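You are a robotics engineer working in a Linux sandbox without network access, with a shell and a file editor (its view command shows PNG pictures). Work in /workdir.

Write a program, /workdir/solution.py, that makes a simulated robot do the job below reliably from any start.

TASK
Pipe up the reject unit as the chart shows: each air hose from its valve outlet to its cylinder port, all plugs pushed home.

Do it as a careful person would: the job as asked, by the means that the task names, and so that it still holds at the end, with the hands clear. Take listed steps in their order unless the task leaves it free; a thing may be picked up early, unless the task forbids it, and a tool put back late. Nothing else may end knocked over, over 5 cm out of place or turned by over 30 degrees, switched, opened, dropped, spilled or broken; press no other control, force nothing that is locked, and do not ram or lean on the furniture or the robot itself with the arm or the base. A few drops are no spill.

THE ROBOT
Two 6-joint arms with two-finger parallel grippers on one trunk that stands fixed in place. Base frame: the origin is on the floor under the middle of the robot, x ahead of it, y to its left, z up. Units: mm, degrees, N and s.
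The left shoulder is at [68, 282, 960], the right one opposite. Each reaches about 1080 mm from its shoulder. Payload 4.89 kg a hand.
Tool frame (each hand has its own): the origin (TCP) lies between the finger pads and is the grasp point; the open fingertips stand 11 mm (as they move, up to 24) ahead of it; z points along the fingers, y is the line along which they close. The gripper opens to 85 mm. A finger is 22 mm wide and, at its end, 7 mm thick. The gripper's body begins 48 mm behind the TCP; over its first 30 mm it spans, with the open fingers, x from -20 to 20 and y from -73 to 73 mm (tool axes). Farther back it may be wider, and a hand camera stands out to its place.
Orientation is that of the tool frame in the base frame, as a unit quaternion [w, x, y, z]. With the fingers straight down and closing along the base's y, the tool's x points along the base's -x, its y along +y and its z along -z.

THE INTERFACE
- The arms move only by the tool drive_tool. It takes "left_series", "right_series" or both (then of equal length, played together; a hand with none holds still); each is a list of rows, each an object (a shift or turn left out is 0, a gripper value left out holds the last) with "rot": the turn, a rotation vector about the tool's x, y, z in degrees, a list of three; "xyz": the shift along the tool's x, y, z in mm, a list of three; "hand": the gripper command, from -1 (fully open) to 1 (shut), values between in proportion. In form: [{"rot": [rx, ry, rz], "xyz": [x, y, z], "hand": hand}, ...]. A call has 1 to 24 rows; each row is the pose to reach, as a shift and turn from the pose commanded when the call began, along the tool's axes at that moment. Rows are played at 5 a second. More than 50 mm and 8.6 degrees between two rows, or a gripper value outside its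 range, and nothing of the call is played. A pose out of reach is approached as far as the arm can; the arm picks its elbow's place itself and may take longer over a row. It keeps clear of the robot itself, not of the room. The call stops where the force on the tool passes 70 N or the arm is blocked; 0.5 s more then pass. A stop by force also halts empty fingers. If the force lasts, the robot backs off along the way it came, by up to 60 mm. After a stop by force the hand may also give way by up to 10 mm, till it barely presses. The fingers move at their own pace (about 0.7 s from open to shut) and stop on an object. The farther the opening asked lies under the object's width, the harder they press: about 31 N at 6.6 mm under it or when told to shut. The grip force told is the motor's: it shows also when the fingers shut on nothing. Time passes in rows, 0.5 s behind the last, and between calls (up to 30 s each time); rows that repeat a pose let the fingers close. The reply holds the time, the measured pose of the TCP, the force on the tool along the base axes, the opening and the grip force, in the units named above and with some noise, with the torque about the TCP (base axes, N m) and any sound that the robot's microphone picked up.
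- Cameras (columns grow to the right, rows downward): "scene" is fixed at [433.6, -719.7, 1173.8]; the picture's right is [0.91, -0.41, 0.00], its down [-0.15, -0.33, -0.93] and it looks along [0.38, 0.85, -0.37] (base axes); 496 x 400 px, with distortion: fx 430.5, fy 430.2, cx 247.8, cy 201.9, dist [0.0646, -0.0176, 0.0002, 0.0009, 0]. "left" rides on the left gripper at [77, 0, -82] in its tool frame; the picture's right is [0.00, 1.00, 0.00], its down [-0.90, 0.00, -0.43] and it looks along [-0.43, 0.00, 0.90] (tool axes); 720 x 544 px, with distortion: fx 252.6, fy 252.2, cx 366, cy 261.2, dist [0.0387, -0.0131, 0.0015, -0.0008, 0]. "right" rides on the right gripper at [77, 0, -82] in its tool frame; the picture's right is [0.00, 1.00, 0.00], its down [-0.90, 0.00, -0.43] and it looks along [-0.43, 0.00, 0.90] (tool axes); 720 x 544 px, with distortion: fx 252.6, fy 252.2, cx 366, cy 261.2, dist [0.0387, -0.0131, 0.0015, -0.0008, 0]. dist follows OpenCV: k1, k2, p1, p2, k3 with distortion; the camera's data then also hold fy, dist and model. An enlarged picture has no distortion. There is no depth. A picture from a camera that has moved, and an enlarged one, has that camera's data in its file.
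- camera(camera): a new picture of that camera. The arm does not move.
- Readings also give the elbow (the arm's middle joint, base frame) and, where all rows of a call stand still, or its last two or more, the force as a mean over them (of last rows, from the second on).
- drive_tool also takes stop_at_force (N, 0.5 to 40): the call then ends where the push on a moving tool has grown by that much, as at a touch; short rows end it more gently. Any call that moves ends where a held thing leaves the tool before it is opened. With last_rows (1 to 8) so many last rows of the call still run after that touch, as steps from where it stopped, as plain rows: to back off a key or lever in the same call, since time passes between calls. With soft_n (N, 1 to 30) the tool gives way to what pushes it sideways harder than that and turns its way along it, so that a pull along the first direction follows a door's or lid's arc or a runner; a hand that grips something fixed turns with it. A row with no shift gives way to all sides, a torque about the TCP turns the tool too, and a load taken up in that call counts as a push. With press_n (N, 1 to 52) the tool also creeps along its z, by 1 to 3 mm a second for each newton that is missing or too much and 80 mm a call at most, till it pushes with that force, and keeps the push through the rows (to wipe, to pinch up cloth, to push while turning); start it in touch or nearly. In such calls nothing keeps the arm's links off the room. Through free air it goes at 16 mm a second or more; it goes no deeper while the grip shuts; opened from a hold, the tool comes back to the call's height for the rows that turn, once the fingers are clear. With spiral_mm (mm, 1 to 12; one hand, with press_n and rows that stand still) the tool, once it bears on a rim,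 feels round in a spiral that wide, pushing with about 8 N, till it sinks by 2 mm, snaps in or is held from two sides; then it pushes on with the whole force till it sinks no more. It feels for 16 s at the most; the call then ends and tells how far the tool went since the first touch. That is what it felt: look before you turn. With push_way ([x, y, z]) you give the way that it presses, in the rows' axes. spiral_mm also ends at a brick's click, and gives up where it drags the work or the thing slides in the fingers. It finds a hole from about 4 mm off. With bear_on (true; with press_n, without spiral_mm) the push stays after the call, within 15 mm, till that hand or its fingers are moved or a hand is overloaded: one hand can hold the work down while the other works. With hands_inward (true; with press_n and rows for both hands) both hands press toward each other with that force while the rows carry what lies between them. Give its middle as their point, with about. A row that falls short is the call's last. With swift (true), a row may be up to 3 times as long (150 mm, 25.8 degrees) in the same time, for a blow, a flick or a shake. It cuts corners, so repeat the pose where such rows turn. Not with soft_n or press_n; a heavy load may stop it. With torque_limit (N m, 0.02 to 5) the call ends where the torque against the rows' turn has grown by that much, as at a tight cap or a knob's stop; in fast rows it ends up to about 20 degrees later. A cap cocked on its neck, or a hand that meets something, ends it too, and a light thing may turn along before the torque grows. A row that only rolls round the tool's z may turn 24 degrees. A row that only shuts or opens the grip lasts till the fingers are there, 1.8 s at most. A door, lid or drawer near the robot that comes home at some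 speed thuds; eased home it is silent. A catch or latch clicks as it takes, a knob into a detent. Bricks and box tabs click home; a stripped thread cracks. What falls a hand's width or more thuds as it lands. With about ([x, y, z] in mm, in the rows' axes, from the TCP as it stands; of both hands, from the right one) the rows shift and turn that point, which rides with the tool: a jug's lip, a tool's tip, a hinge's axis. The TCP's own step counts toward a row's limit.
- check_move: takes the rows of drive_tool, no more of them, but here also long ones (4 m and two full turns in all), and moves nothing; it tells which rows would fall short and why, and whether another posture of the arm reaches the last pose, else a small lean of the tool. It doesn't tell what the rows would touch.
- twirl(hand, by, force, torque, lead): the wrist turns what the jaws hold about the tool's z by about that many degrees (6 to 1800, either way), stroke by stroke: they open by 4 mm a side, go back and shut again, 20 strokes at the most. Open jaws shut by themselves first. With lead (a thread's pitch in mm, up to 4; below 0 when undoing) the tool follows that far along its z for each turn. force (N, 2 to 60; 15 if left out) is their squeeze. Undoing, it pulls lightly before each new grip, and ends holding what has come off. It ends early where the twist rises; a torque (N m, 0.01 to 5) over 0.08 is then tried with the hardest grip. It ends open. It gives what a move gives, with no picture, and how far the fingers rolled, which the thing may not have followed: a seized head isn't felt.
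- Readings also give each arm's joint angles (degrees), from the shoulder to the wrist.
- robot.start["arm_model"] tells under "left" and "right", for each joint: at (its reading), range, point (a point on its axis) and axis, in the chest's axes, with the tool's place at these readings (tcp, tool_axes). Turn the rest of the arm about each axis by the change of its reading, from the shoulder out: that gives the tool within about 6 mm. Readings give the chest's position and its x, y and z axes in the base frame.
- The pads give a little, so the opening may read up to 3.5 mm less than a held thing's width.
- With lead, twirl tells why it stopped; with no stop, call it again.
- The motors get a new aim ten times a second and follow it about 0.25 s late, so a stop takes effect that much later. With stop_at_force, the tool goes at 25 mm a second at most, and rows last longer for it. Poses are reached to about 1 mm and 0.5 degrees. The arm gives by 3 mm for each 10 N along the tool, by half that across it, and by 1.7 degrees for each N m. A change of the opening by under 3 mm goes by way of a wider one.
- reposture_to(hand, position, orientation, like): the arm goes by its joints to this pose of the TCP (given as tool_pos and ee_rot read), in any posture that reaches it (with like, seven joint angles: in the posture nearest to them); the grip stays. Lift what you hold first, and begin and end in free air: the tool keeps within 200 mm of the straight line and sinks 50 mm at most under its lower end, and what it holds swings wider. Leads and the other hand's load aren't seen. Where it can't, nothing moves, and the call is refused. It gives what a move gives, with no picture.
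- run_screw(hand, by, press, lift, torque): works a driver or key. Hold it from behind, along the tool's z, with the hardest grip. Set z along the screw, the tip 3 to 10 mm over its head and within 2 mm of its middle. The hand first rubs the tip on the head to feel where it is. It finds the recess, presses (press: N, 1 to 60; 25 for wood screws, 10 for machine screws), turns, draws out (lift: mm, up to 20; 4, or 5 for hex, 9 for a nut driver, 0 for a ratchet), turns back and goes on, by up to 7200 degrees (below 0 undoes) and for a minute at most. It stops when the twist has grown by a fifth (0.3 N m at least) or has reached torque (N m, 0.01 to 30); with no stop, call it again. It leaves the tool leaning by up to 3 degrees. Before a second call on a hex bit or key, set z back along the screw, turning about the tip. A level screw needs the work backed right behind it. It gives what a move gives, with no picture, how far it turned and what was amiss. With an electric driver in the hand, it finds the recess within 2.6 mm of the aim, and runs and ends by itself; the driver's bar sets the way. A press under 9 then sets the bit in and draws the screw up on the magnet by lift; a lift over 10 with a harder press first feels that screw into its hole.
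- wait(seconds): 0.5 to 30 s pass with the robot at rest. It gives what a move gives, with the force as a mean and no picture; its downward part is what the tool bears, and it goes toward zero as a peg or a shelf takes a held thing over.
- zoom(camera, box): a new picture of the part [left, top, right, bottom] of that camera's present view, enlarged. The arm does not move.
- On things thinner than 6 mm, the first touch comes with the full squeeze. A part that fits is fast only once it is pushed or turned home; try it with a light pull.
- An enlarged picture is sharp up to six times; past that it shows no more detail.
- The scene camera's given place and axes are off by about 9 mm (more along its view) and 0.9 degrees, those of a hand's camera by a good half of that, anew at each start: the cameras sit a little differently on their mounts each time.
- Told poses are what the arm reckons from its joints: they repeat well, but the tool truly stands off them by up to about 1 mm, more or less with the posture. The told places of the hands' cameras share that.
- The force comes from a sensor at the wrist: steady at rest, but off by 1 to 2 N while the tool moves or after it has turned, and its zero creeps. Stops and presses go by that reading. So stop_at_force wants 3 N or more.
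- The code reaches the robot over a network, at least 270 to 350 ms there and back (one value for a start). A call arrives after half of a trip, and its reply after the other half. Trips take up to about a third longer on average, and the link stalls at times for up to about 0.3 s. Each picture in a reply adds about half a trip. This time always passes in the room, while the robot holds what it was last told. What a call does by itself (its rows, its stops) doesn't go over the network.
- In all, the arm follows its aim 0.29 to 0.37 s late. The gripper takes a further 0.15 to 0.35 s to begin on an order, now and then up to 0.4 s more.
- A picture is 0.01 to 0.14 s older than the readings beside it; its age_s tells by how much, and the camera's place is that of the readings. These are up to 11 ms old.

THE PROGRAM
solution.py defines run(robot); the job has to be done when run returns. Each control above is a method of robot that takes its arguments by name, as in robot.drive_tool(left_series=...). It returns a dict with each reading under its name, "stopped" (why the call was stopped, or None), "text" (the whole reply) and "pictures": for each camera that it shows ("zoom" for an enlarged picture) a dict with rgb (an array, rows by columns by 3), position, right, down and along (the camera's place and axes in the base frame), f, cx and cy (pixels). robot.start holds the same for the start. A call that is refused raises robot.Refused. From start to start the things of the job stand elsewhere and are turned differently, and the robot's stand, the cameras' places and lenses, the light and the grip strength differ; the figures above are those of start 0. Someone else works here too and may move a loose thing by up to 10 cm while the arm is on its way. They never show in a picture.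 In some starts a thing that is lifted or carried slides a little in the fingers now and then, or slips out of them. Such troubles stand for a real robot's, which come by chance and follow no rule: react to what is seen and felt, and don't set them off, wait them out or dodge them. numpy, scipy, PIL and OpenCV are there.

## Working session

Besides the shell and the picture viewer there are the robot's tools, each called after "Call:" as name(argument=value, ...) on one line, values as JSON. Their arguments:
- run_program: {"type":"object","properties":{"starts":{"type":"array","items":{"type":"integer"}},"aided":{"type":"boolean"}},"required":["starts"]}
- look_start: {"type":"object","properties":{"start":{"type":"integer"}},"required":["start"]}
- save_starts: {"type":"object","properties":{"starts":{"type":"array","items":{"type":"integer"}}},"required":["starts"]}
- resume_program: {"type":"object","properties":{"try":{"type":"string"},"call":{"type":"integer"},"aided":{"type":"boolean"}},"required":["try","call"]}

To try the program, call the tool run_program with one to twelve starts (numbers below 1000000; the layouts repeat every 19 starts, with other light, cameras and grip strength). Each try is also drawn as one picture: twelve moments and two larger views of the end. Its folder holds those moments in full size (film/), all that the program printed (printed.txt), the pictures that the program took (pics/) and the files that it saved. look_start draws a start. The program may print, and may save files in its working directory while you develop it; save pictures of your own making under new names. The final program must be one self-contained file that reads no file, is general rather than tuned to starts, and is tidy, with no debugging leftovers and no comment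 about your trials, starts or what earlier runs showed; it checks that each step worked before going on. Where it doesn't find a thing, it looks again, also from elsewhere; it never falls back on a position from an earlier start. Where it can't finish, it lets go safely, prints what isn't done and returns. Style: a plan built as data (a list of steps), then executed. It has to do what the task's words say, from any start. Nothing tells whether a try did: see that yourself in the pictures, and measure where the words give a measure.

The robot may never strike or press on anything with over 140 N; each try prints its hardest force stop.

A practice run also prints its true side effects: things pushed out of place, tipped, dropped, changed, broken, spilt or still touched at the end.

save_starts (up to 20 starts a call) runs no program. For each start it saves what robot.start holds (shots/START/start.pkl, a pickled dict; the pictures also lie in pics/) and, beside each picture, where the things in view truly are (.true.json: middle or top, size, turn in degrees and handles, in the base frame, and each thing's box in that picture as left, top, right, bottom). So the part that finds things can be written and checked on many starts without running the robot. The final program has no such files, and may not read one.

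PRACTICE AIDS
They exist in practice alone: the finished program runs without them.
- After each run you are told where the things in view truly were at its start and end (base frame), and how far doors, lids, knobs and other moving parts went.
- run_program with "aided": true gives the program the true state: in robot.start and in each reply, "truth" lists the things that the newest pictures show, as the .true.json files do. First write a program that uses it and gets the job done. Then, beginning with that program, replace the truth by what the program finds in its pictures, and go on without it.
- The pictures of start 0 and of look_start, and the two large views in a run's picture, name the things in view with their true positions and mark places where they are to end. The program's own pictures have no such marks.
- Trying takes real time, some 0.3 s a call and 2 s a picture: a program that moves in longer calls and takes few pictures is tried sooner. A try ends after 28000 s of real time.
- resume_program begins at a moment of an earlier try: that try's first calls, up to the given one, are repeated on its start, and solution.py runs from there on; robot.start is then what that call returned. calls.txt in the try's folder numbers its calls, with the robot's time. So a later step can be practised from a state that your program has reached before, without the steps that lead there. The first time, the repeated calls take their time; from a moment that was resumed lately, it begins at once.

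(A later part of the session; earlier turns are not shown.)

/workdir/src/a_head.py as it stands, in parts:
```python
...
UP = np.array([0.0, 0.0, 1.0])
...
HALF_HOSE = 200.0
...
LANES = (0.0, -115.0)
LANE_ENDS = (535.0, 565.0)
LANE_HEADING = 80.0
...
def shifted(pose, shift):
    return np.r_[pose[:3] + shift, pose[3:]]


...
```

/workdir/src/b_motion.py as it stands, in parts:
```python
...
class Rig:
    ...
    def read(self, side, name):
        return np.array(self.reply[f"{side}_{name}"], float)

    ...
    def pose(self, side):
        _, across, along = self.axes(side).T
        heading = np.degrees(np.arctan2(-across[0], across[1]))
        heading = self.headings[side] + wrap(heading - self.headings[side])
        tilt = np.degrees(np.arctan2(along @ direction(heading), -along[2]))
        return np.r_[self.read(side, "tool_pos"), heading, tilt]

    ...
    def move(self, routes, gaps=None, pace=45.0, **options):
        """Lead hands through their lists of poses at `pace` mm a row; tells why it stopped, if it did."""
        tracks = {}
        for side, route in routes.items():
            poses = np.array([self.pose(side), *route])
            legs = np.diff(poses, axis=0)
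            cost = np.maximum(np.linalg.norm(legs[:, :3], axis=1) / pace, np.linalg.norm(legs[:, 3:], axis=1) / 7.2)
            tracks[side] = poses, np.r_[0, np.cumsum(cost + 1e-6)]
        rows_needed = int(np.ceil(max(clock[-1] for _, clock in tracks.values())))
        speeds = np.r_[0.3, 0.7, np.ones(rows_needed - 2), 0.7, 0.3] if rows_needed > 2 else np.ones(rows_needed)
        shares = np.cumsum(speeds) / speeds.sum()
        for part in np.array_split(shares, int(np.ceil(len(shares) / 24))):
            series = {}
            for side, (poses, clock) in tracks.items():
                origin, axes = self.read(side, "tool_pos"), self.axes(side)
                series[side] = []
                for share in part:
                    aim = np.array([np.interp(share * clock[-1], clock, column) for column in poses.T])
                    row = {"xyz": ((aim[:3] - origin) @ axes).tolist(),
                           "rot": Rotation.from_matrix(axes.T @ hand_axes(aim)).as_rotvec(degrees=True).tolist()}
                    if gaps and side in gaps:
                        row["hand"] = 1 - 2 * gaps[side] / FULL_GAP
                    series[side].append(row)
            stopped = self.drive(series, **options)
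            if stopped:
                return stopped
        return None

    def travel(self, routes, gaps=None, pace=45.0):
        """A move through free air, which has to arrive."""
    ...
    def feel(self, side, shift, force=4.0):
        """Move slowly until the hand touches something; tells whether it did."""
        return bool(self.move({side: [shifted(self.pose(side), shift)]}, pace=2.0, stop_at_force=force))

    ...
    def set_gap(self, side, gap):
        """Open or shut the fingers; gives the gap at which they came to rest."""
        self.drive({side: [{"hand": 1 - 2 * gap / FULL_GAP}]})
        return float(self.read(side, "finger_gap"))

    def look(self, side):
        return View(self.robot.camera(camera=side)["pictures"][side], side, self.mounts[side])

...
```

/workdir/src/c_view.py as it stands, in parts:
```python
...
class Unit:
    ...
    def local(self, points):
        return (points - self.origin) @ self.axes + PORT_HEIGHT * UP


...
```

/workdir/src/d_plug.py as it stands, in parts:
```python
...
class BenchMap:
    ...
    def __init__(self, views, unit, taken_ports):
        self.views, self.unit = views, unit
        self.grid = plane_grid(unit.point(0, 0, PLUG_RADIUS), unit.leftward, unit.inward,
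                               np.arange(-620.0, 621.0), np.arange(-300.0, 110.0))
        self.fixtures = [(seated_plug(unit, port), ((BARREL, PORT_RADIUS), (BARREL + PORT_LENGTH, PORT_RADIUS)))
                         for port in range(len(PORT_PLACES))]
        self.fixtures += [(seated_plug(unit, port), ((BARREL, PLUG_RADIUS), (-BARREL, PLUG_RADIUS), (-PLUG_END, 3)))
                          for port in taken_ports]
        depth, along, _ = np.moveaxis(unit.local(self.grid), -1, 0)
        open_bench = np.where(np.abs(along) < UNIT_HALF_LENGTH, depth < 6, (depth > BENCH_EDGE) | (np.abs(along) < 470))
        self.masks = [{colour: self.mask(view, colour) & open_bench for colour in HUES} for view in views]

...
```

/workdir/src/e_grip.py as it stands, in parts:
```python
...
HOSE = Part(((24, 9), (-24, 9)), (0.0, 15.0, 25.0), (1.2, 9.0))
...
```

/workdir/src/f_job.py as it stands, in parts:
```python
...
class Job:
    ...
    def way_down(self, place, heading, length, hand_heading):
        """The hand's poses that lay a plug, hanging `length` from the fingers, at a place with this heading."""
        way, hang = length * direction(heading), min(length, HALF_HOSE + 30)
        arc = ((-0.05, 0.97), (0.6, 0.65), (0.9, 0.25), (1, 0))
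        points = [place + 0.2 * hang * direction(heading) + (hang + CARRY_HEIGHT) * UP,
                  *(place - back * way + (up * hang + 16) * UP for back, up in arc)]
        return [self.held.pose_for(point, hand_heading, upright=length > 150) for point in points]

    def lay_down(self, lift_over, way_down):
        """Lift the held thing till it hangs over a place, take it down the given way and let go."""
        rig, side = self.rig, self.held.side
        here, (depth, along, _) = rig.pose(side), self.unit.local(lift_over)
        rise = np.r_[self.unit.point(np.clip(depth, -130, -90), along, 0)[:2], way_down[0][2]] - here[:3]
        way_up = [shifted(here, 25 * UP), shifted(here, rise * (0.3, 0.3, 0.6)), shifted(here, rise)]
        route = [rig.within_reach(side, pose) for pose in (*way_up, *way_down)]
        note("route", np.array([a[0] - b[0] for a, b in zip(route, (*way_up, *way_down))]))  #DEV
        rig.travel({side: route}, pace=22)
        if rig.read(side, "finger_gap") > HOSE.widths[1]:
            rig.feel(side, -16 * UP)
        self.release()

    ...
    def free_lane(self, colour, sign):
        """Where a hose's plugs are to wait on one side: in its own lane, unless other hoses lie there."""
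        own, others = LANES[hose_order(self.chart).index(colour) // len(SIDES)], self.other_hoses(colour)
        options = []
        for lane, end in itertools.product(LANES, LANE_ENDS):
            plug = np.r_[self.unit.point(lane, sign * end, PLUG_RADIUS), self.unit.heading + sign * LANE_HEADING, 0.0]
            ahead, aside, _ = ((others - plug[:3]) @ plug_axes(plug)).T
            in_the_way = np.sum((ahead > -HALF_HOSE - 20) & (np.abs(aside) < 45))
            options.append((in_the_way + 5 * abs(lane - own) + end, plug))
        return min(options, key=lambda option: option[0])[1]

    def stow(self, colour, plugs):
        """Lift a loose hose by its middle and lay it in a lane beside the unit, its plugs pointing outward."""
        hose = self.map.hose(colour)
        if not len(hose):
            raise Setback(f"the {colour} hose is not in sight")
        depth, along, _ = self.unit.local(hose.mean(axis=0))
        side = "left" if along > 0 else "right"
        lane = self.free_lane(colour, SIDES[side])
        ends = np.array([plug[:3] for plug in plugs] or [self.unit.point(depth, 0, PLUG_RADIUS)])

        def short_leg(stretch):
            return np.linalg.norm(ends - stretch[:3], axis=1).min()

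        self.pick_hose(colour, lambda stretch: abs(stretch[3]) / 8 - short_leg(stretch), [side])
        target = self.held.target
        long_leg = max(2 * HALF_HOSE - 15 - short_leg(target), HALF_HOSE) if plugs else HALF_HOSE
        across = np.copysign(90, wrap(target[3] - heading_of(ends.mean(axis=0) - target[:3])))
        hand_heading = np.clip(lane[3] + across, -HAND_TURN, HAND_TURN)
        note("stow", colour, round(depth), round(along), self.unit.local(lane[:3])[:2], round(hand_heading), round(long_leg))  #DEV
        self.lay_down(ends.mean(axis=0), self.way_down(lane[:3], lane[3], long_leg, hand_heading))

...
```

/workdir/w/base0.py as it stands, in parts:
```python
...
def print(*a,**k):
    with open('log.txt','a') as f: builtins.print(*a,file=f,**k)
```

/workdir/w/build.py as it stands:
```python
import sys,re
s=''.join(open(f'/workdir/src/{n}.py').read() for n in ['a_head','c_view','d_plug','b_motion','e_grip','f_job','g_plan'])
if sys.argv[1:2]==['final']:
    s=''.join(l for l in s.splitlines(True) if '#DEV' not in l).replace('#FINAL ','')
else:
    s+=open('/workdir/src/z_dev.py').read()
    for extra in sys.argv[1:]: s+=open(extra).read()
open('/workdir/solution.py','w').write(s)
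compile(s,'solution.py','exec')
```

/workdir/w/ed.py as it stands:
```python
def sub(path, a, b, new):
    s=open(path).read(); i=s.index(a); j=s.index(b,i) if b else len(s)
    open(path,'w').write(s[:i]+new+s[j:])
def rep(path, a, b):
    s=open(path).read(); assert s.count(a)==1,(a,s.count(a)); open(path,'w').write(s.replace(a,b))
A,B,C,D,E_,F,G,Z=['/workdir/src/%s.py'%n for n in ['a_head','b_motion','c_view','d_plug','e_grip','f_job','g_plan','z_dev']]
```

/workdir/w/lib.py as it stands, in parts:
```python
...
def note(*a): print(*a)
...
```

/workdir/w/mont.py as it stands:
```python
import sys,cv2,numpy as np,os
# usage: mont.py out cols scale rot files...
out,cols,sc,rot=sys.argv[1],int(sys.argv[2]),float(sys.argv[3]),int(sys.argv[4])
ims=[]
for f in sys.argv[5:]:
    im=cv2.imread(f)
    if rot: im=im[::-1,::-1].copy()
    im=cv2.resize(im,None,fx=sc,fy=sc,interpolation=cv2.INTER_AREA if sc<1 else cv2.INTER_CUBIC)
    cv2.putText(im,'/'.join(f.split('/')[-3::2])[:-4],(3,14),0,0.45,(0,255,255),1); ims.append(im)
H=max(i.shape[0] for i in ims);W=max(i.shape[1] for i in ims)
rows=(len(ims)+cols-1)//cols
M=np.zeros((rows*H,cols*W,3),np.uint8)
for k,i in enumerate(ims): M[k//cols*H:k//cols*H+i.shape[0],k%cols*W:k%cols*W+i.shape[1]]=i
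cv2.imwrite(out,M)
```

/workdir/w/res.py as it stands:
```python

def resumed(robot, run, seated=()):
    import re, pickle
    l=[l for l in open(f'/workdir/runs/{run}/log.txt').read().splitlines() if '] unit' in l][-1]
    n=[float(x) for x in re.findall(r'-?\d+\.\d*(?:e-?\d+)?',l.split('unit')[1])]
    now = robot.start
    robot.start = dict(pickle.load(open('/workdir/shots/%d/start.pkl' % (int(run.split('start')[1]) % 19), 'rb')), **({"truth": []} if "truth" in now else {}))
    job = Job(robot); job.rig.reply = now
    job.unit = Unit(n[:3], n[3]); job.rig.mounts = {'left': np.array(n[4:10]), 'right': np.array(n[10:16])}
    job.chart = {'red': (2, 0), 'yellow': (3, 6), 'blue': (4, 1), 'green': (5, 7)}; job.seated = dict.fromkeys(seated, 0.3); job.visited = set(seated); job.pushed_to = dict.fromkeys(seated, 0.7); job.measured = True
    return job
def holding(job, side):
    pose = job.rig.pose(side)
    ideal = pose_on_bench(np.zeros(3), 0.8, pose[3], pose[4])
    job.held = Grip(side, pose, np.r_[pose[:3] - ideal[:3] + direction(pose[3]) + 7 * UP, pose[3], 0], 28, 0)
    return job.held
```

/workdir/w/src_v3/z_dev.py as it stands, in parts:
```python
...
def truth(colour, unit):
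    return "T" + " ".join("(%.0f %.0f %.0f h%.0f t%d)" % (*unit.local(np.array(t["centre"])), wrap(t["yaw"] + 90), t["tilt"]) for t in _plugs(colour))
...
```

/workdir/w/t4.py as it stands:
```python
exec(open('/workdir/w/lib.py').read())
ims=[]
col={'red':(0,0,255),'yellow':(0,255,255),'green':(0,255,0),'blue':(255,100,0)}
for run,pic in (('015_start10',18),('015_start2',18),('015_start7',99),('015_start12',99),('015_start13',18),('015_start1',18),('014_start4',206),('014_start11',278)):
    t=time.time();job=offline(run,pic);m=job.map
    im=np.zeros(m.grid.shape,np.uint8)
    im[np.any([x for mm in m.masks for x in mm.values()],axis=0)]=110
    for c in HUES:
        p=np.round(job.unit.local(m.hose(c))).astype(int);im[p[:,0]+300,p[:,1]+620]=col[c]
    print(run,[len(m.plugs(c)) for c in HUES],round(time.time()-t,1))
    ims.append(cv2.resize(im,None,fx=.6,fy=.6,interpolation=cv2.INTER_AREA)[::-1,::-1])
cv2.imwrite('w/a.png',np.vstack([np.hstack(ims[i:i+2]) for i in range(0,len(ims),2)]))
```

View /workdir/w/a.png

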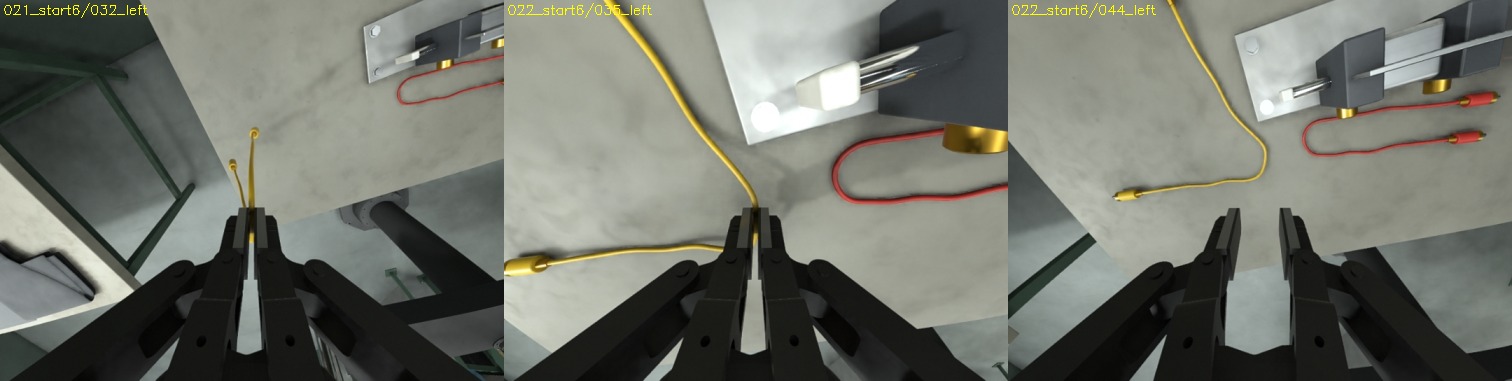

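```bash
cd /workdir; python3 - <<'E'
exec(open('w/ed.py').read())
rep(F,'''        """The hand's poses that lay a plug, hanging `length` from the fingers, at a place with this heading."""''',
'''        """The hand's poses that lay a plug, hanging `length` from the fingers, at a place without dragging it."""''')
rep(F,"arc = ((-0.05, 0.97), (0.6, 0.65), (0.9, 0.25), (1, 0))","arc = ((-0.15, 1.1), (0.45, 0.55), (0.8, 0))")
rep(F,'''        if rig.read(side, "finger_gap") > HOSE.widths[1]:
            rig.feel(side, -16 * UP)
''','''        rig.feel(side, -15 * UP)
''')
rep(F,"long_leg = max(2 * HALF_HOSE - 15 - short_leg(target), HALF_HOSE) if plugs else HALF_HOSE",
"long_leg = HALF_HOSE + (max(abs(short_leg(target) - HALF_HOSE) - 15, 0) if plugs else 0)")
sub(B,"        rows_needed = ","            series = {}",'''        length = max(clock[-1] for _, clock in tracks.values())
        calls = int(np.ceil(length / 20))
        rows = int(np.ceil(length / calls))
        speeds = np.convolve(np.ones(rows), np.ones(min(1 + rows // 3, 5)))
        for call in range(calls):
''')
rep(B,"                for share in part:\n","                for share in (call + np.cumsum(speeds) / speeds.sum()) / calls:\n")
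rep(B,'''        """Lead hands through their lists of poses at `pace` mm a row; tells why it stopped, if it did."""''',
'''        """Lead hands through their lists of poses at `pace` mm a row; tells why it stopped, if it did.

        Each call starts and ends gently, so that what hangs from a hand is not set swinging.
        """''')
rep(D,"np.arange(-620.0, 621.0)","np.arange(-650.0, 651.0)")
rep(A,"LANE_ENDS = (535.0, 565.0)","LANE_ENDS = (520.0, 555.0)")
rep(F,"(ahead > -HALF_HOSE - 20)","(ahead > -HALF_HOSE)")
E
sed -i 's/p\[:,1\]+620/p[:,1]+650/' w/t4.py
cat > w/sum.py <<'E'
# usage: sum.py RUN -> digest of the logs
import sys,glob,re
for d in sorted(glob.glob('/workdir/runs/%s_start*'%sys.argv[1]),key=lambda d:int(d.split('start')[1])):
    L=open(d+'/log.txt').read().splitlines()
    print('==',d.split('/')[-1],'stows',sum('] stow' in l for l in L),'picks',sum('] pick' in l for l in L),'presses',sum('] press' in l for l in L),L[-2].split('] ')[1][:60],L[-1][:45])
    for l in L:
        if re.search(r'SETBACK|blocked|\] spiral|\] lay|\] haul',l) or ('!!' in l and not re.search(r'F1\d None None',l)): print('  ',l[:170])
E
python3 w/build.py
```

```text
(no output)
```

Call:
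run_program(starts=[20,21,22,25,27,29,33,36], aided=true)

```text
start 20: the program ran to its end; ended at 824 s after 347 calls; force stops 0; side effects: none; picture: runs/023_start20/film.png
truly, at the start (base frame, mm): red air hose middle [814.0, 198.0, 743.0]; red hose plug middle [798.0, 83.0, 747.0], turned -177.0 degrees; red hose plug middle [842.0, 85.0, 747.0], turned -177.0 degrees; yellow air hose middle [737.0, 247.0, 743.0]; yellow hose plug middle [677.0, 147.0, 747.0], turned 160.0 degrees; yellow hose plug middle [718.0, 132.0, 747.0], turned 160.0 degrees; blue air hose middle [845.0, -148.0, 765.0]; blue hose plug middle [794.0, -53.0, 747.0], turned 21.0 degrees; blue hose plug middle [835.0, -37.0, 747.0], turned 21.0 degrees; green air hose middle [747.0, -317.0, 743.0]; green hose plug middle [696.0, -212.0, 747.0], turned 15.0 degrees; green hose plug middle [739.0, -201.0, 747.0], turned 15.0 degrees
truly, at the end (base frame, mm): red air hose middle [745.0, 161.0, 772.0]; red hose plug middle [850.0, 75.0, 788.0], turned -90.0 degrees; red hose plug middle [850.0, 240.0, 788.0], turned -91.0 degrees; yellow air hose middle [764.0, -69.0, 764.0]; yellow hose plug middle [850.0, 25.0, 788.0], turned -90.0 degrees; yellow hose plug middle [850.0, -160.0, 788.0], turned -90.0 degrees; blue air hose middle [771.0, 64.0, 766.0]; blue hose plug middle [850.0, -24.0, 788.0], turned -91.0 degrees; blue hose plug middle [849.0, 160.0, 787.0], turned -83.0 degrees; green air hose middle [746.0, -156.0, 762.0]; green hose plug middle [850.0, -75.0, 787.0], turned -90.0 degrees; green hose plug middle [850.0, -240.0, 788.0], turned -90.0 degrees
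plug the red hose into its cylinder port: the fingers came down on something 4 mm too soon
plug the red hose into its cylinder port: the plug is no longer where it was seen
Done: all hoses are connected and all plugs are home.

start 21: the program ran to its end; ended at 622 s after 263 calls; force stops 0; side effects: none; picture: runs/023_start21/film.png
truly, at the start (base frame, mm): red air hose middle [665.0, 224.0, 743.0]; red hose plug middle [678.0, 109.0, 747.0], turned -163.0 degrees; red hose plug middle [719.0, 121.0, 747.0], turned -163.0 degrees; yellow air hose middle [791.0, 359.0, 743.0]; yellow hose plug middle [746.0, 251.0, 747.0], turned 168.0 degrees; yellow hose plug middle [789.0, 242.0, 747.0], turned 168.0 degrees; blue air hose middle [766.0, -160.0, 743.0]; blue hose plug middle [739.0, -47.0, 747.0], turned 1.0 degrees; blue hose plug middle [783.0, -45.0, 747.0], turned 2.0 degrees; green air hose middle [730.0, -262.0, 743.0]; green hose plug middle [679.0, -159.0, 747.0], turned 17.0 degrees; green hose plug middle [720.0, -146.0, 747.0], turned 10.0 degrees
truly, at the end (base frame, mm): red air hose middle [695.0, 155.0, 765.0]; red hose plug middle [799.0, 75.0, 789.0], turned -89.0 degrees; red hose plug middle [799.0, 240.0, 788.0], turned -89.0 degrees; yellow air hose middle [714.0, -65.0, 765.0]; yellow hose plug middle [800.0, 25.0, 788.0], turned -89.0 degrees; yellow hose plug middle [800.0, -160.0, 788.0], turned -90.0 degrees; blue air hose middle [714.0, 67.0, 764.0]; blue hose plug middle [800.0, -25.0, 788.0], turned -90.0 degrees; blue hose plug middle [800.0, 160.0, 788.0], turned -90.0 degrees; green air hose middle [697.0, -160.0, 766.0]; green hose plug middle [800.0, -75.0, 788.0], turned -90.0 degrees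; green hose plug middle [800.0, -240.0, 788.0], turned -90.0 degrees
Done: all hoses are connected and all plugs are home.

start 22: the program ran to its end; ended at 686 s after 292 calls; force stops 0; side effects: none; picture: runs/023_start22/film.png
truly, at the start (base frame, mm): red air hose middle [795.0, 238.0, 743.0]; red hose plug middle [745.0, 145.0, 747.0], turned 145.0 degrees; red hose plug middle [780.0, 120.0, 747.0], turned 145.0 degrees; yellow air hose middle [694.0, 176.0, 743.0]; yellow hose plug middle [640.0, 73.0, 747.0], turned 163.0 degrees; yellow hose plug middle [682.0, 60.0, 747.0], turned 163.0 degrees; blue air hose middle [702.0, -214.0, 743.0]; blue hose plug middle [719.0, -99.0, 747.0], turned -19.0 degrees; blue hose plug middle [760.0, -113.0, 747.0], turned -19.0 degrees; green air hose middle [722.0, -339.0, 743.0]; green hose plug middle [648.0, -249.0, 747.0], turned 28.0 degrees; green hose plug middle [687.0, -228.0, 747.0], turned 29.0 degrees
truly, at the end (base frame, mm): red air hose middle [698.0, 141.0, 765.0]; red hose plug middle [800.0, 75.0, 788.0], turned -90.0 degrees; red hose plug middle [800.0, 240.0, 788.0], turned -90.0 degrees; yellow air hose middle [712.0, -68.0, 766.0]; yellow hose plug middle [800.0, 25.0, 788.0], turned -90.0 degrees; yellow hose plug middle [800.0, -160.0, 788.0], turned -90.0 degrees; blue air hose middle [714.0, 66.0, 764.0]; blue hose plug middle [800.0, -25.0, 788.0], turned -91.0 degrees; blue hose plug middle [800.0, 160.0, 788.0], turned -90.0 degrees; green air hose middle [696.0, -158.0, 766.0]; green hose plug middle [800.0, -75.0, 788.0], turned -90.0 degrees; green hose plug middle [800.0, -240.0, 788.0], turned -90.0 degrees
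Done: all hoses are connected and all plugs are home.

start 25: the program ran to its end; ended at 884 s after 460 calls; force stops 0; side effects: yellow hose a on the floor; yellow hose b on the floor; picture: runs/023_start25/film.png
truly, at the start (base frame, mm): red air hose middle [827.0, 194.0, 743.0]; red hose plug middle [790.0, 83.0, 747.0], turned 173.0 degrees; red hose plug middle [834.0, 78.0, 747.0], turned 173.0 degrees; yellow air hose middle [733.0, 312.0, 743.0]; yellow hose plug middle [680.0, 208.0, 747.0], turned 164.0 degrees; yellow hose plug middle [722.0, 196.0, 747.0], turned 164.0 degrees; blue air hose middle [843.0, -184.0, 743.0]; blue hose plug middle [805.0, -74.0, 747.0], turned 8.0 degrees; blue hose plug middle [848.0, -67.0, 747.0], turned 8.0 degrees; green air hose middle [734.0, -286.0, 743.0]; green hose plug middle [707.0, -173.0, 747.0], turned 2.0 degrees; green hose plug middle [752.0, -172.0, 747.0], turned 2.0 degrees
truly, at the end (base frame, mm): red air hose middle [745.0, 157.0, 765.0]; red hose plug middle [850.0, 75.0, 788.0], turned -89.0 degrees; red hose plug middle [849.0, 240.0, 789.0], turned -89.0 degrees; yellow air hose middle [481.0, -166.0, 6.0]; yellow hose plug middle [449.0, -160.0, 7.0], turned 56.0 degrees; yellow hose plug middle [611.0, -101.0, 10.0], turned -58.0 degrees; blue air hose middle [763.0, 65.0, 765.0]; blue hose plug middle [849.0, -25.0, 789.0], turned -90.0 degrees; blue hose plug middle [849.0, 160.0, 787.0], turned -88.0 degrees; green air hose middle [748.0, -160.0, 765.0]; green hose plug middle [850.0, -75.0, 788.0], turned -90.0 degrees; green hose plug middle [850.0, -240.0, 788.0], turned -90.0 degrees
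plug the yellow hose into its cylinder port: the fingers came down on something 4 mm too soon
plug the yellow hose into its cylinder port: no piece of the hose is seen lying free
plug the yellow hose into its cylinder port: no piece of the hose is seen lying free
plug the yellow hose into its cylinder port: the yellow hose is not in sight
plug the yellow hose into its valve outlet: no piece of the hose is seen lying free
plug the yellow hose into its valve outlet: the yellow hose is not in sight
plug the yellow hose into its valve outlet: the yellow hose is not in sight
plug the yellow hose into its valve outlet: the yellow hose is not in sight
plug the yellow hose into its valve outlet: the yellow hose is not in sight
plug the yellow hose into its valve outlet: no piece of the hose is seen lying free
plug the yellow hose into its valve outlet: no piece of the hose is seen lying free
plug the yellow hose into its cylinder port: the yellow hose is not in sight
plug the yellow hose into its cylinder port: the yellow hose is not in sight
plug the yellow hose into its cylinder port: no piece of the hose is seen lying free
plug the yellow hose into its cylinder port: the yellow hose is not in sight
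Not done: plug the yellow hose into its valve outlet; plug the yellow hose into its cylinder port

start 27: the program ran to its end; ended at 895 s after 460 calls; force stops 0; side effects: yellow hose a on the floor; yellow hose b on the floor; picture: runs/023_start27/film.png
truly, at the start (base frame, mm): red air hose middle [838.0, 294.0, 743.0]; red hose plug middle [797.0, 185.0, 747.0], turned 170.0 degrees; red hose plug middle [840.0, 177.0, 747.0], turned 170.0 degrees; yellow air hose middle [689.0, 308.0, 743.0]; yellow hose plug middle [682.0, 192.0, 747.0], turned -173.0 degrees; yellow hose plug middle [725.0, 197.0, 747.0], turned -173.0 degrees; blue air hose middle [801.0, -275.0, 743.0]; blue hose plug middle [764.0, -165.0, 747.0], turned 7.0 degrees; blue hose plug middle [808.0, -159.0, 747.0], turned 7.0 degrees; green air hose middle [724.0, -276.0, 743.0]; green hose plug middle [659.0, -180.0, 747.0], turned 23.0 degrees; green hose plug middle [700.0, -163.0, 747.0], turned 23.0 degrees
truly, at the end (base frame, mm): red air hose middle [746.0, 105.0, 760.0]; red hose plug middle [850.0, 25.0, 787.0], turned -90.0 degrees; red hose plug middle [850.0, 190.0, 788.0], turned -90.0 degrees; yellow air hose middle [380.0, 396.0, 8.0]; yellow hose plug middle [527.0, 291.0, 7.0], turned -102.0 degrees; yellow hose plug middle [354.0, 581.0, 7.0], turned -4.0 degrees; blue air hose middle [766.0, 15.0, 761.0]; blue hose plug middle [850.0, -75.0, 787.0], turned -90.0 degrees; blue hose plug middle [850.0, 110.0, 787.0], turned -89.0 degrees; green air hose middle [746.0, -207.0, 762.0]; green hose plug middle [850.0, -125.0, 788.0], turned -90.0 degrees; green hose plug middle [850.0, -290.0, 788.0], turned -89.0 degrees
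lay the hoses out beside the unit: no piece of the hose is seen lying free
lay the hoses out beside the unit: no piece of the hose is seen lying free
lay the hoses out beside the unit: no piece of the hose is seen lying free
plug the yellow hose into its valve outlet: the yellow hose is not in sight
plug the yellow hose into its valve outlet: the yellow hose is not in sight
plug the yellow hose into its valve outlet: no piece of the hose is seen lying free
plug the yellow hose into its valve outlet: no piece of the hose is seen lying free
plug the yellow hose into its valve outlet: the yellow hose is not in sight
plug the yellow hose into its valve outlet: the yellow hose is not in sight
plug the yellow hose into its valve outlet: the yellow hose is not in sight
plug the yellow hose into its valve outlet: the yellow hose is not in sight
plug the yellow hose into its cylinder port: the yellow hose is not in sight
plug the yellow hose into its cylinder port: the yellow hose is not in sight
plug the yellow hose into its cylinder port: no piece of the hose is seen lying free
plug the yellow hose into its cylinder port: no piece of the hose is seen lying free
plug the yellow hose into its cylinder port: no piece of the hose is seen lying free
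plug the yellow hose into its cylinder port: the yellow hose is not in sight
plug the yellow hose into its cylinder port: the yellow hose is not in sight
plug the yellow hose into its cylinder port: the yellow hose is not in sight
Not done: plug the yellow hose into its valve outlet; plug the yellow hose into its cylinder port

start 29: the program ran to its end; ended at 631 s after 262 calls; force stops 0; side effects: none; picture: runs/023_start29/film.png
truly, at the start (base frame, mm): red air hose middle [759.0, 271.0, 743.0]; red hose plug middle [716.0, 163.0, 747.0], turned 169.0 degrees; red hose plug middle [759.0, 154.0, 747.0], turned 169.0 degrees; yellow air hose middle [581.0, 312.0, 742.0]; yellow hose plug middle [609.0, 199.0, 747.0], turned -154.0 degrees; yellow hose plug middle [649.0, 218.0, 747.0], turned -154.0 degrees; blue air hose middle [787.0, -192.0, 743.0]; blue hose plug middle [747.0, -83.0, 747.0], turned 9.0 degrees; blue hose plug middle [790.0, -76.0, 747.0], turned 9.0 degrees; green air hose middle [782.0, -312.0, 744.0]; green hose plug middle [754.0, -200.0, 747.0], turned 3.0 degrees; green hose plug middle [798.0, -197.0, 747.0], turned 3.0 degrees
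truly, at the end (base frame, mm): red air hose middle [695.0, 156.0, 764.0]; red hose plug middle [800.0, 75.0, 788.0], turned -90.0 degrees; red hose plug middle [800.0, 240.0, 788.0], turned -90.0 degrees; yellow air hose middle [713.0, -66.0, 766.0]; yellow hose plug middle [800.0, 25.0, 788.0], turned -89.0 degrees; yellow hose plug middle [800.0, -160.0, 788.0], turned -90.0 degrees; blue air hose middle [713.0, 67.0, 765.0]; blue hose plug middle [800.0, -25.0, 788.0], turned -90.0 degrees; blue hose plug middle [800.0, 160.0, 788.0], turned -90.0 degrees; green air hose middle [696.0, -157.0, 763.0]; green hose plug middle [800.0, -75.0, 788.0], turned -90.0 degrees; green hose plug middle [800.0, -240.0, 788.0], turned -90.0 degrees
Done: all hoses are connected and all plugs are home.

start 33: the program ran to its end; ended at 688 s after 297 calls; force stops 0; side effects: none; picture: runs/023_start33/film.png
truly, at the start (base frame, mm): red air hose middle [582.0, 187.0, 742.0]; red hose plug middle [606.0, 73.0, 747.0], turned -157.0 degrees; red hose plug middle [646.0, 90.0, 747.0], turned -157.0 degrees; yellow air hose middle [782.0, 236.0, 743.0]; yellow hose plug middle [733.0, 132.0, 747.0], turned 164.0 degrees; yellow hose plug middle [775.0, 119.0, 747.0], turned 164.0 degrees; blue air hose middle [630.0, -192.0, 744.0]; blue hose plug middle [644.0, -78.0, 747.0], turned -23.0 degrees; blue hose plug middle [688.0, -89.0, 747.0], turned -17.0 degrees; green air hose middle [602.0, -259.0, 745.0]; green hose plug middle [646.0, -154.0, 747.0], turned -34.0 degrees; green hose plug middle [685.0, -177.0, 747.0], turned -33.0 degrees
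truly, at the end (base frame, mm): red air hose middle [695.0, 157.0, 766.0]; red hose plug middle [800.0, 75.0, 788.0], turned -90.0 degrees; red hose plug middle [799.0, 240.0, 788.0], turned -89.0 degrees; yellow air hose middle [714.0, -66.0, 765.0]; yellow hose plug middle [800.0, 25.0, 788.0], turned -90.0 degrees; yellow hose plug middle [800.0, -160.0, 788.0], turned -90.0 degrees; blue air hose middle [714.0, 67.0, 765.0]; blue hose plug middle [800.0, -25.0, 788.0], turned -90.0 degrees; blue hose plug middle [799.0, 160.0, 789.0], turned -90.0 degrees; green air hose middle [695.0, -155.0, 764.0]; green hose plug middle [800.0, -75.0, 788.0], turned -90.0 degrees; green hose plug middle [800.0, -240.0, 788.0], turned -90.0 degrees
plug the yellow hose into its valve outlet: the plug is not seen flush in its port
Done: all hoses are connected and all plugs are home.

start 36: the program ran to its end; ended at 621 s after 264 calls; force stops 0; side effects: none; picture: runs/023_start36/film.png
truly, at the start (base frame, mm): red air hose middle [802.0, 323.0, 743.0]; red hose plug middle [748.0, 222.0, 747.0], turned 160.0 degrees; red hose plug middle [788.0, 207.0, 747.0], turned 160.0 degrees; yellow air hose middle [644.0, 353.0, 743.0]; yellow hose plug middle [636.0, 237.0, 747.0], turned -173.0 degrees; yellow hose plug middle [680.0, 242.0, 747.0], turned -173.0 degrees; blue air hose middle [657.0, -190.0, 743.0]; blue hose plug middle [644.0, -75.0, 747.0], turned -5.0 degrees; blue hose plug middle [688.0, -78.0, 747.0], turned -5.0 degrees; green air hose middle [707.0, -257.0, 743.0]; green hose plug middle [701.0, -141.0, 747.0], turned -8.0 degrees; green hose plug middle [745.0, -147.0, 747.0], turned -8.0 degrees
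truly, at the end (base frame, mm): red air hose middle [695.0, 151.0, 763.0]; red hose plug middle [800.0, 75.0, 788.0], turned -90.0 degrees; red hose plug middle [800.0, 240.0, 788.0], turned -90.0 degrees; yellow air hose middle [714.0, -65.0, 764.0]; yellow hose plug middle [800.0, 25.0, 788.0], turned -90.0 degrees; yellow hose plug middle [800.0, -160.0, 788.0], turned -90.0 degrees; blue air hose middle [714.0, 66.0, 763.0]; blue hose plug middle [800.0, -25.0, 787.0], turned -90.0 degrees; blue hose plug middle [800.0, 160.0, 788.0], turned -90.0 degrees; green air hose middle [696.0, -155.0, 762.0]; green hose plug middle [800.0, -75.0, 788.0], turned -90.0 degrees; green hose plug middle [800.0, -240.0, 788.0], turned -90.0 degrees
Done: all hoses are connected and all plugs are home.
```

```bash
cd /workdir; python3 w/sum.py 023
```

```text
== 023_start20 stows 5 picks 8 presses 9 END [] [347 t824 p398] real 1463 cpu 73
   [222 t533 p266] blocked no plug of it is seen lying free
   [237 t569 p282] blocked no plug of it is seen lying free
   [242 t585 p284] SETBACK plug the red hose into its cylinder port the fingers came down on something 4 mm too soon
   [248 t593 p294] blocked no plug of it is seen lying free
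   [255 t614 p296] lay [-110.  240.    7.] 60.06848815949221 138.3886078871861
   [265 t642 p312] SETBACK plug the red hose into its cylinder port the plug is no longer where it was seen
== 023_start21 stows 4 picks 8 presses 8 END [] [263 t622 p307] real 975 cpu 49
== 023_start22 stows 5 picks 8 presses 8 END [] [292 t686 p339] real 1160 cpu 55
   [157 t374 p195] blocked no plug of it is seen lying free
   [164 t393 p197] lay [ -85. -150.    7.] -55.56101069119639 50.10349119479243
== 023_start25 stows 4 picks 7 presses 7 END ['plug the yellow hose into its valve outlet', 'plug the [460 t884 p511] real 1467 cpu 93
   [60 t135 p075] !! F11 None stopped in row 13 (left hand): the force on the tool changed by as much as was asked; the commanded pose now lies on the row's line, as far alo
   [157 t368 p193] blocked no plug of it is seen lying free
   [163 t392 p196] SETBACK plug the yellow hose into its cylinder port the fingers came down on something 4 mm too soon
   [169 t400 p207] blocked no plug of it is seen lying free
   [169 t400 p207] SETBACK plug the yellow hose into its cylinder port no piece of the hose is seen lying free
   [175 t410 p213] blocked no plug of it is seen lying free
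   [182 t429 p216] lay [-135.  -90.    7.] -58.67130713219583 140
   [183 t434 p216] !! F1 pop None
   [189 t453 p216] !! F2 thud, thud None
   [197 t461 p237] blocked no plug of it is seen lying free
   [197 t461 p237] SETBACK plug the yellow hose into its cylinder port no piece of the hose is seen lying free
   [211 t478 p252] SETBACK plug the yellow hose into its cylinder port the yellow hose is not in sight
   [225 t496 p267] SETBACK plug the yellow hose into its valve outlet no piece of the hose is seen lying free
   [239 t514 p281] SETBACK plug the yellow hose into its valve outlet the yellow hose is not in sight
   [253 t531 p296] SETBACK plug the yellow hose into its valve outlet the yellow hose is not in sight
   [267 t549 p311] SETBACK plug the yellow hose into its valve outlet the yellow hose is not in sight
   [281 t566 p325] SETBACK plug the yellow hose into its valve outlet the yellow hose is not in sight
   [295 t583 p340] SETBACK plug the yellow hose into its valve outlet no piece of the hose is seen lying free
   [309 t602 p354] SETBACK plug the yellow hose into its valve outlet no piece of the hose is seen lying free
   [323 t621 p369] SETBACK plug the yellow hose into its cylinder port the yellow hose is not in sight
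   [337 t638 p383] SETBACK plug the yellow hose into its cylinder port the yellow hose is not in sight
   [351 t655 p398] SETBACK plug the yellow hose into its cylinder port no piece of the hose is seen lying free
   [365 t674 p412] SETBACK plug the yellow hose into its cylinder port the yellow hose is not in sight
== 023_start27 stows 6 picks 6 presses 6 END ['plug the yellow hose into its valve outlet', 'plug the [460 t895 p511] real 1442 cpu 73
   [35 t70 p028] !! F2 thud, thud, thud None
   [57 t129 p075] SETBACK lay the hoses out beside the unit no piece of the hose is seen lying free
   [62 t140 p081] SETBACK lay the hoses out beside the unit no piece of the hose is seen lying free
   [101 t248 p130] SETBACK lay the hoses out beside the unit no piece of the hose is seen lying free
   [109 t262 p139] blocked no plug of it is seen lying free
   [124 t300 p156] blocked no plug of it is seen lying free
   [188 t443 p227] SETBACK plug the yellow hose into its valve outlet the yellow hose is not in sight
   [200 t459 p240] SETBACK plug the yellow hose into its valve outlet the yellow hose is not in sight
   [214 t480 p255] SETBACK plug the yellow hose into its valve outlet no piece of the hose is seen lying free
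   [228 t501 p269] SETBACK plug the yellow hose into its valve outlet no piece of the hose is seen lying free
   [240 t517 p282] SETBACK plug the yellow hose into its valve outlet the yellow hose is not in sight
   [252 t532 p295] SETBACK plug the yellow hose into its valve outlet the yellow hose is not in sight
   [264 t547 p307] SETBACK plug the yellow hose into its valve outlet the yellow hose is not in sight
   [276 t563 p320] SETBACK plug the yellow hose into its valve outlet the yellow hose is not in sight
   [285 t574 p329] SETBACK plug the yellow hose into its cylinder port the yellow hose is not in sight
   [297 t590 p341] SETBACK plug the yellow hose into its cylinder port the yellow hose is not in sight
   [311 t612 p356] SETBACK plug the yellow hose into its cylinder port no piece of the hose is seen lying free
   [325 t634 p371] SETBACK plug the yellow hose into its cylinder port no piece of the hose is seen lying free
   [337 t650 p383] SETBACK plug the yellow hose into its cylinder port no piece of the hose is seen lying free
   [349 t665 p396] SETBACK plug the yellow hose into its cylinder port the yellow hose is not in sight
   [361 t680 p408] SETBACK plug the yellow hose into its cylinder port the yellow hose is not in sight
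   [373 t696 p420] SETBACK plug the yellow hose into its cylinder port the yellow hose is not in sight
== 023_start29 stows 4 picks 8 presses 8 END [] [262 t630 p308] real 986 cpu 47
   [76 t186 p097] !! F13 None stopped in row 13 (right hand): the force on the tool changed by as much as was asked; the commanded pose now lies on the row's line, as far al
   [97 t240 p124] !! F13 None stopped in row 13 (right hand): the force on the tool changed by as much as was asked; the commanded pose now lies on the row's line, as far al
   [103 t258 p132] !! F13 None stopped in row 11 (right hand): the force on the tool changed by as much as was asked; the commanded pose now lies on the row's line, as far a
   [118 t292 p148] !! F13 None stopped in row 13 (right hand): the force on the tool changed by as much as was asked; the commanded pose now lies on the row's line, as far a
   [124 t309 p157] !! F13 None stopped in row 11 (right hand): the force on the tool changed by as much as was asked; the commanded pose now lies on the row's line, as far a
== 023_start33 stows 4 picks 8 presses 10 END [] [297 t688 p343] real 1140 cpu 56
   [236 t552 p280] SETBACK plug the yellow hose into its valve outlet the plug is not seen flush in its port
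== 023_start36 stows 4 picks 8 presses 8 END [] [264 t621 p307] real 1041 cpu 51
```

```bash
cd /workdir; python3 - <<'E'
s=open('w/sum.py').read()
s=s.replace("r'F1\\d None None'","r'F1\\d None'").replace("    for l in L:\n","    n=0\n    for l in L:\n").replace("print('  ',l[:170])","n+=1; n<9 and print('  ',l[:150].replace(' hose into its','').replace('no plug of it is seen lying free','-'))")
open('w/sum.py','w').write(s)
E
python3 w/maps.py 023_start25@4:13 023_start27@0:3 023_start20@10:19 023_start22@8:11; sed -n '5,13p' runs/023_start27/log.txt | cut -c1-150; sed -n '26,37p' runs/023_start27/calls.txt | paste -sd' '; grep -A4 '^\[157' runs/023_start25/log.txt | cut -c1-150; grep shortf runs/023_start33/log.txt | cut -c1-130
```

```text
[21 t27 p025] room ['T(-66 235 9 h-100 t90) (-23 227 9 h-100 t90)', 'T(-181 242 9 h-83 t90) (-138 247 9 h-83 t90)', 'T(-204 -130 9 h113 t90) (-163 -11
[23 t32 p028] hose yellow left [-187.9  439.4] [5.8 0. ] 28.0 32
[28 t43 p028] touch True 1.0 raised 0.0 gap 3.1 41.7
[28 t43 p028] stow yellow -170 321 [-115.  520.] 165 200
[28 t43 p028] route [0. 0. 0. 0. 0. 0. 0.]
[35 t70 p028] !! F2 thud, thud, thud None
[38 t75 p049] room ['T(-66 235 9 h-100 t90) (-23 227 9 h-100 t90)', 'T(-336 341 -731 h-12 t90) (-509 631 -731 h86 t90)', 'T(-204 -130 9 h113 t90) (-16
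[40 t79 p051] hose red left [ -7.8 426.1] [-14.7   0. ] 28.0 30
[45 t90 p051] touch True -0.3 raised 0.0 gap 3.1 41.8
26 39.6 s drive_tool 27 40.9 s drive_tool 28 42.9 s drive_tool 29 48.3 s drive_tool 30 53.8 s drive_tool 31 59.2 s drive_tool 32 62.2 s drive_tool 33 64.0 s drive_tool 34 65.8 s drive_tool 35 70.2 s drive_tool 36 74.6 s drive_tool 37 75.0 s camera
[157 t368 p193] survey yellow [([ 56., 350.,  66.])] T(56 352 7 h-117 t85) (-13 25 48 h0 t88)
[157 t368 p193] blocked no plug of it is seen lying free
[159 t377 p196] hose yellow left [-67.1 116.2] [91.9  0. ] 28.0 23
[163 t392 p196] SETBACK plug the yellow hose into its cylinder port the fingers came down on something 4 mm too soon
[166 t397 p204] shortfalls {1: (0.6), 3: (0.5), 4: (0.5)}
[169 t400 p207] survey yellow [([ 56., 349.,  67.])] T(56 352 7 h-117 t85) (-13 25 48 h0 t88)
[110 t271 p141] shortfalls {4: (0.4)}
[132 t320 p166] shortfalls {1: (0.9), 4: (0.0)}
[154 t373 p190] shortfalls {1: (0.4), 3: (1.2), 4: (0.3)}
[176 t424 p215] shortfalls {1: (0.3), 3: (1.4), 4: (0.3), 6: (0.4)}
[179 t427 p218] shortfalls {1: (0.2), 3: (1.3), 4: (0.3), 6: (0.2)}
[201 t477 p242] shortfalls {1: (0.4), 2: (0.9), 3: (1.2), 4: (0.4), 6: (0.2)}
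[222 t523 p265] shortfalls {0: (0.4), 1: (0.5), 2: (1.2), 3: (1.3), 4: (0.2), 6: (0.2)}
[225 t526 p268] shortfalls {0: (0.6), 1: (0.4), 2: (1.1), 3: (1.7), 4: (0.2), 6: (0.1)}
[236 t552 p280] shortfalls {0: (0.4), 1: (0.3), 2: (0.8), 3: (1.6), 4: (0.3), 6: (0.4)}
[239 t555 p283] shortfalls {0: (0.4), 1: (0.3), 2: (0.9), 3: (2.0), 4: (0.3), 6: (0.4)}
[250 t581 p295] shortfalls {0: (0.3), 1: (0.2), 2: (0.8), 3: (1.0), 4: (0.4), 6: (0.3)}
[272 t632 p318] shortfalls {0: (0.7), 1: (0.3), 2: (0.9), 3: (1.3), 4: (0.1), 5: (0.2), 6: (0.3)}
[293 t678 p340] shortfalls {0: (0.4), 1: (0.5), 2: (0.9), 3: (1.5), 4: (0.3), 5: (0.5), 6: (0.3), 7: (-0.2)}
[296 t681 p343] shortfalls {0: (0.4), 1: (0.2), 2: (0.8), 3: (1.3), 4: (0.2), 5: (0.3), 6: (0.2), 7: (-0.2)}
```

View /workdir/w/m.png

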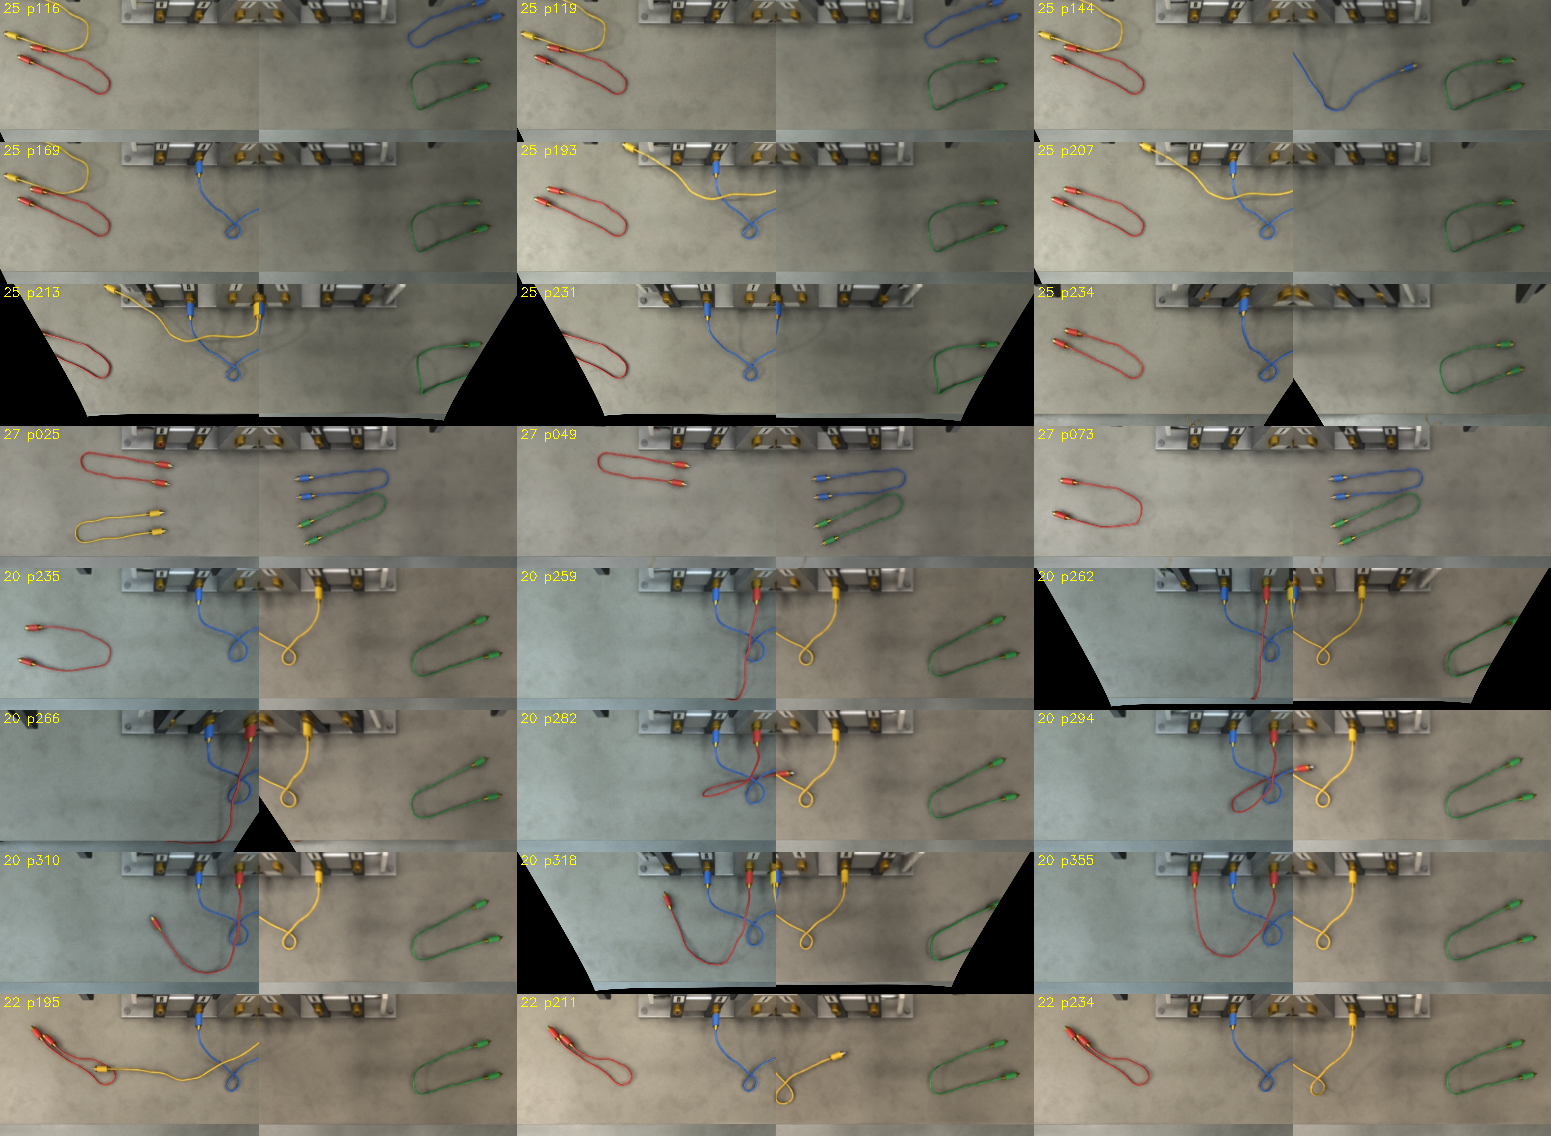

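```bash
cd /workdir; cat > w/x1.py <<'E'

def _run(robot):
    job = resumed(robot, '023_start27')
    rig = job.rig
    rig.headings['left'] = 160
    def show(tag):
        rig.look('left')
        note(tag, job.unit.local(rig.pose('left')[:3]).round(), rig.read('left', 'finger_gap'), truth('yellow', job.unit))
    show('held')
    rig.set_gap('left', 26); show('open')
    rig.travel({'left': [shifted(rig.pose('left'), 45 * UP)]}, pace=20); show('up')
    rig.travel({'left': [shifted(rig.pose('left'), 100 * UP)]}); show('up')
    for k in range(3): robot.wait(seconds=0.5); show('w')
E
python3 w/build.py w/res.py w/x1.py
```

```text
(no output)
```

Call:
resume_program(try="023_start27", call=32, aided=true)

```text
start 27: the program ran to its end; ended at 76 s after 13 calls; force stops 0; side effects: yellow hose a on the floor; yellow hose b on the floor; picture: runs/024_start27/film.png
truly, at the start (base frame, mm): red air hose middle [838.0, 294.0, 743.0]; red hose plug middle [797.0, 185.0, 747.0], turned 170.0 degrees; red hose plug middle [840.0, 177.0, 747.0], turned 170.0 degrees; yellow air hose middle [689.0, 308.0, 743.0]; yellow hose plug middle [682.0, 192.0, 747.0], turned -173.0 degrees; yellow hose plug middle [725.0, 197.0, 747.0], turned -173.0 degrees; blue air hose middle [801.0, -275.0, 743.0]; blue hose plug middle [764.0, -165.0, 747.0], turned 7.0 degrees; blue hose plug middle [808.0, -159.0, 747.0], turned 7.0 degrees; green air hose middle [724.0, -276.0, 743.0]; green hose plug middle [659.0, -180.0, 747.0], turned 23.0 degrees; green hose plug middle [700.0, -163.0, 747.0], turned 23.0 degrees
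truly, at the end (base frame, mm): red air hose middle [838.0, 294.0, 743.0]; red hose plug middle [797.0, 185.0, 747.0], turned 170.0 degrees; red hose plug middle [840.0, 177.0, 747.0], turned 170.0 degrees; yellow air hose middle [701.0, 440.0, 8.0]; yellow hose plug middle [541.0, 344.0, 7.0], turned 137.0 degrees; blue air hose middle [801.0, -275.0, 743.0]; blue hose plug middle [764.0, -165.0, 747.0], turned 7.0 degrees; blue hose plug middle [808.0, -159.0, 747.0], turned 7.0 degrees; green air hose middle [724.0, -276.0, 743.0]; green hose plug middle [659.0, -180.0, 747.0], turned 23.0 degrees; green hose plug middle [700.0, -163.0, 747.0], turned 23.0 degrees
```

```bash
cd /workdir; cat runs/024_start27/log.txt; python3 w/mont.py w/a.png 3 0.6 0 $(ls runs/024_start27/pics/*left.png | sed -n '1,6p')
```

```text
[1 t0 p043] held [-141.  362.   26.] 3.1 T(-49 479 9 h105 t90) (-270 438 -85 h70 t16)
[3 t65 p046] open [-141.  362.   26.] 26.0 T(-49 458 9 h-100 t90) (-244 390 -174 h69 t6)
[5 t67 p048] up [-141.  362.   71.] 26.0 T(-335 405 -368 h84 t127) (-276 439 -714 h-120 t22)
[6 t69 p048] !! F1 thud, thud None
[7 t69 p050] up [-142.  363.  171.] 26.0 T(-322 394 -731 h-133 t90) (15 443 -731 h-32 t90)
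[9 t71 p053] w [-142.  363.  171.] 26.0 T(-322 394 -731 h-133 t90) (15 443 -731 h-32 t90)
[11 t73 p055] w [-142.  363.  171.] 26.0 T(-322 394 -731 h-133 t90) (15 443 -731 h-32 t90)
[13 t75 p058] w [-142.  363.  171.] 26.0 T(-322 394 -731 h-133 t90) (15 443 -731 h-32 t90)
[13 t75 p058] real 38 cpu 1
```

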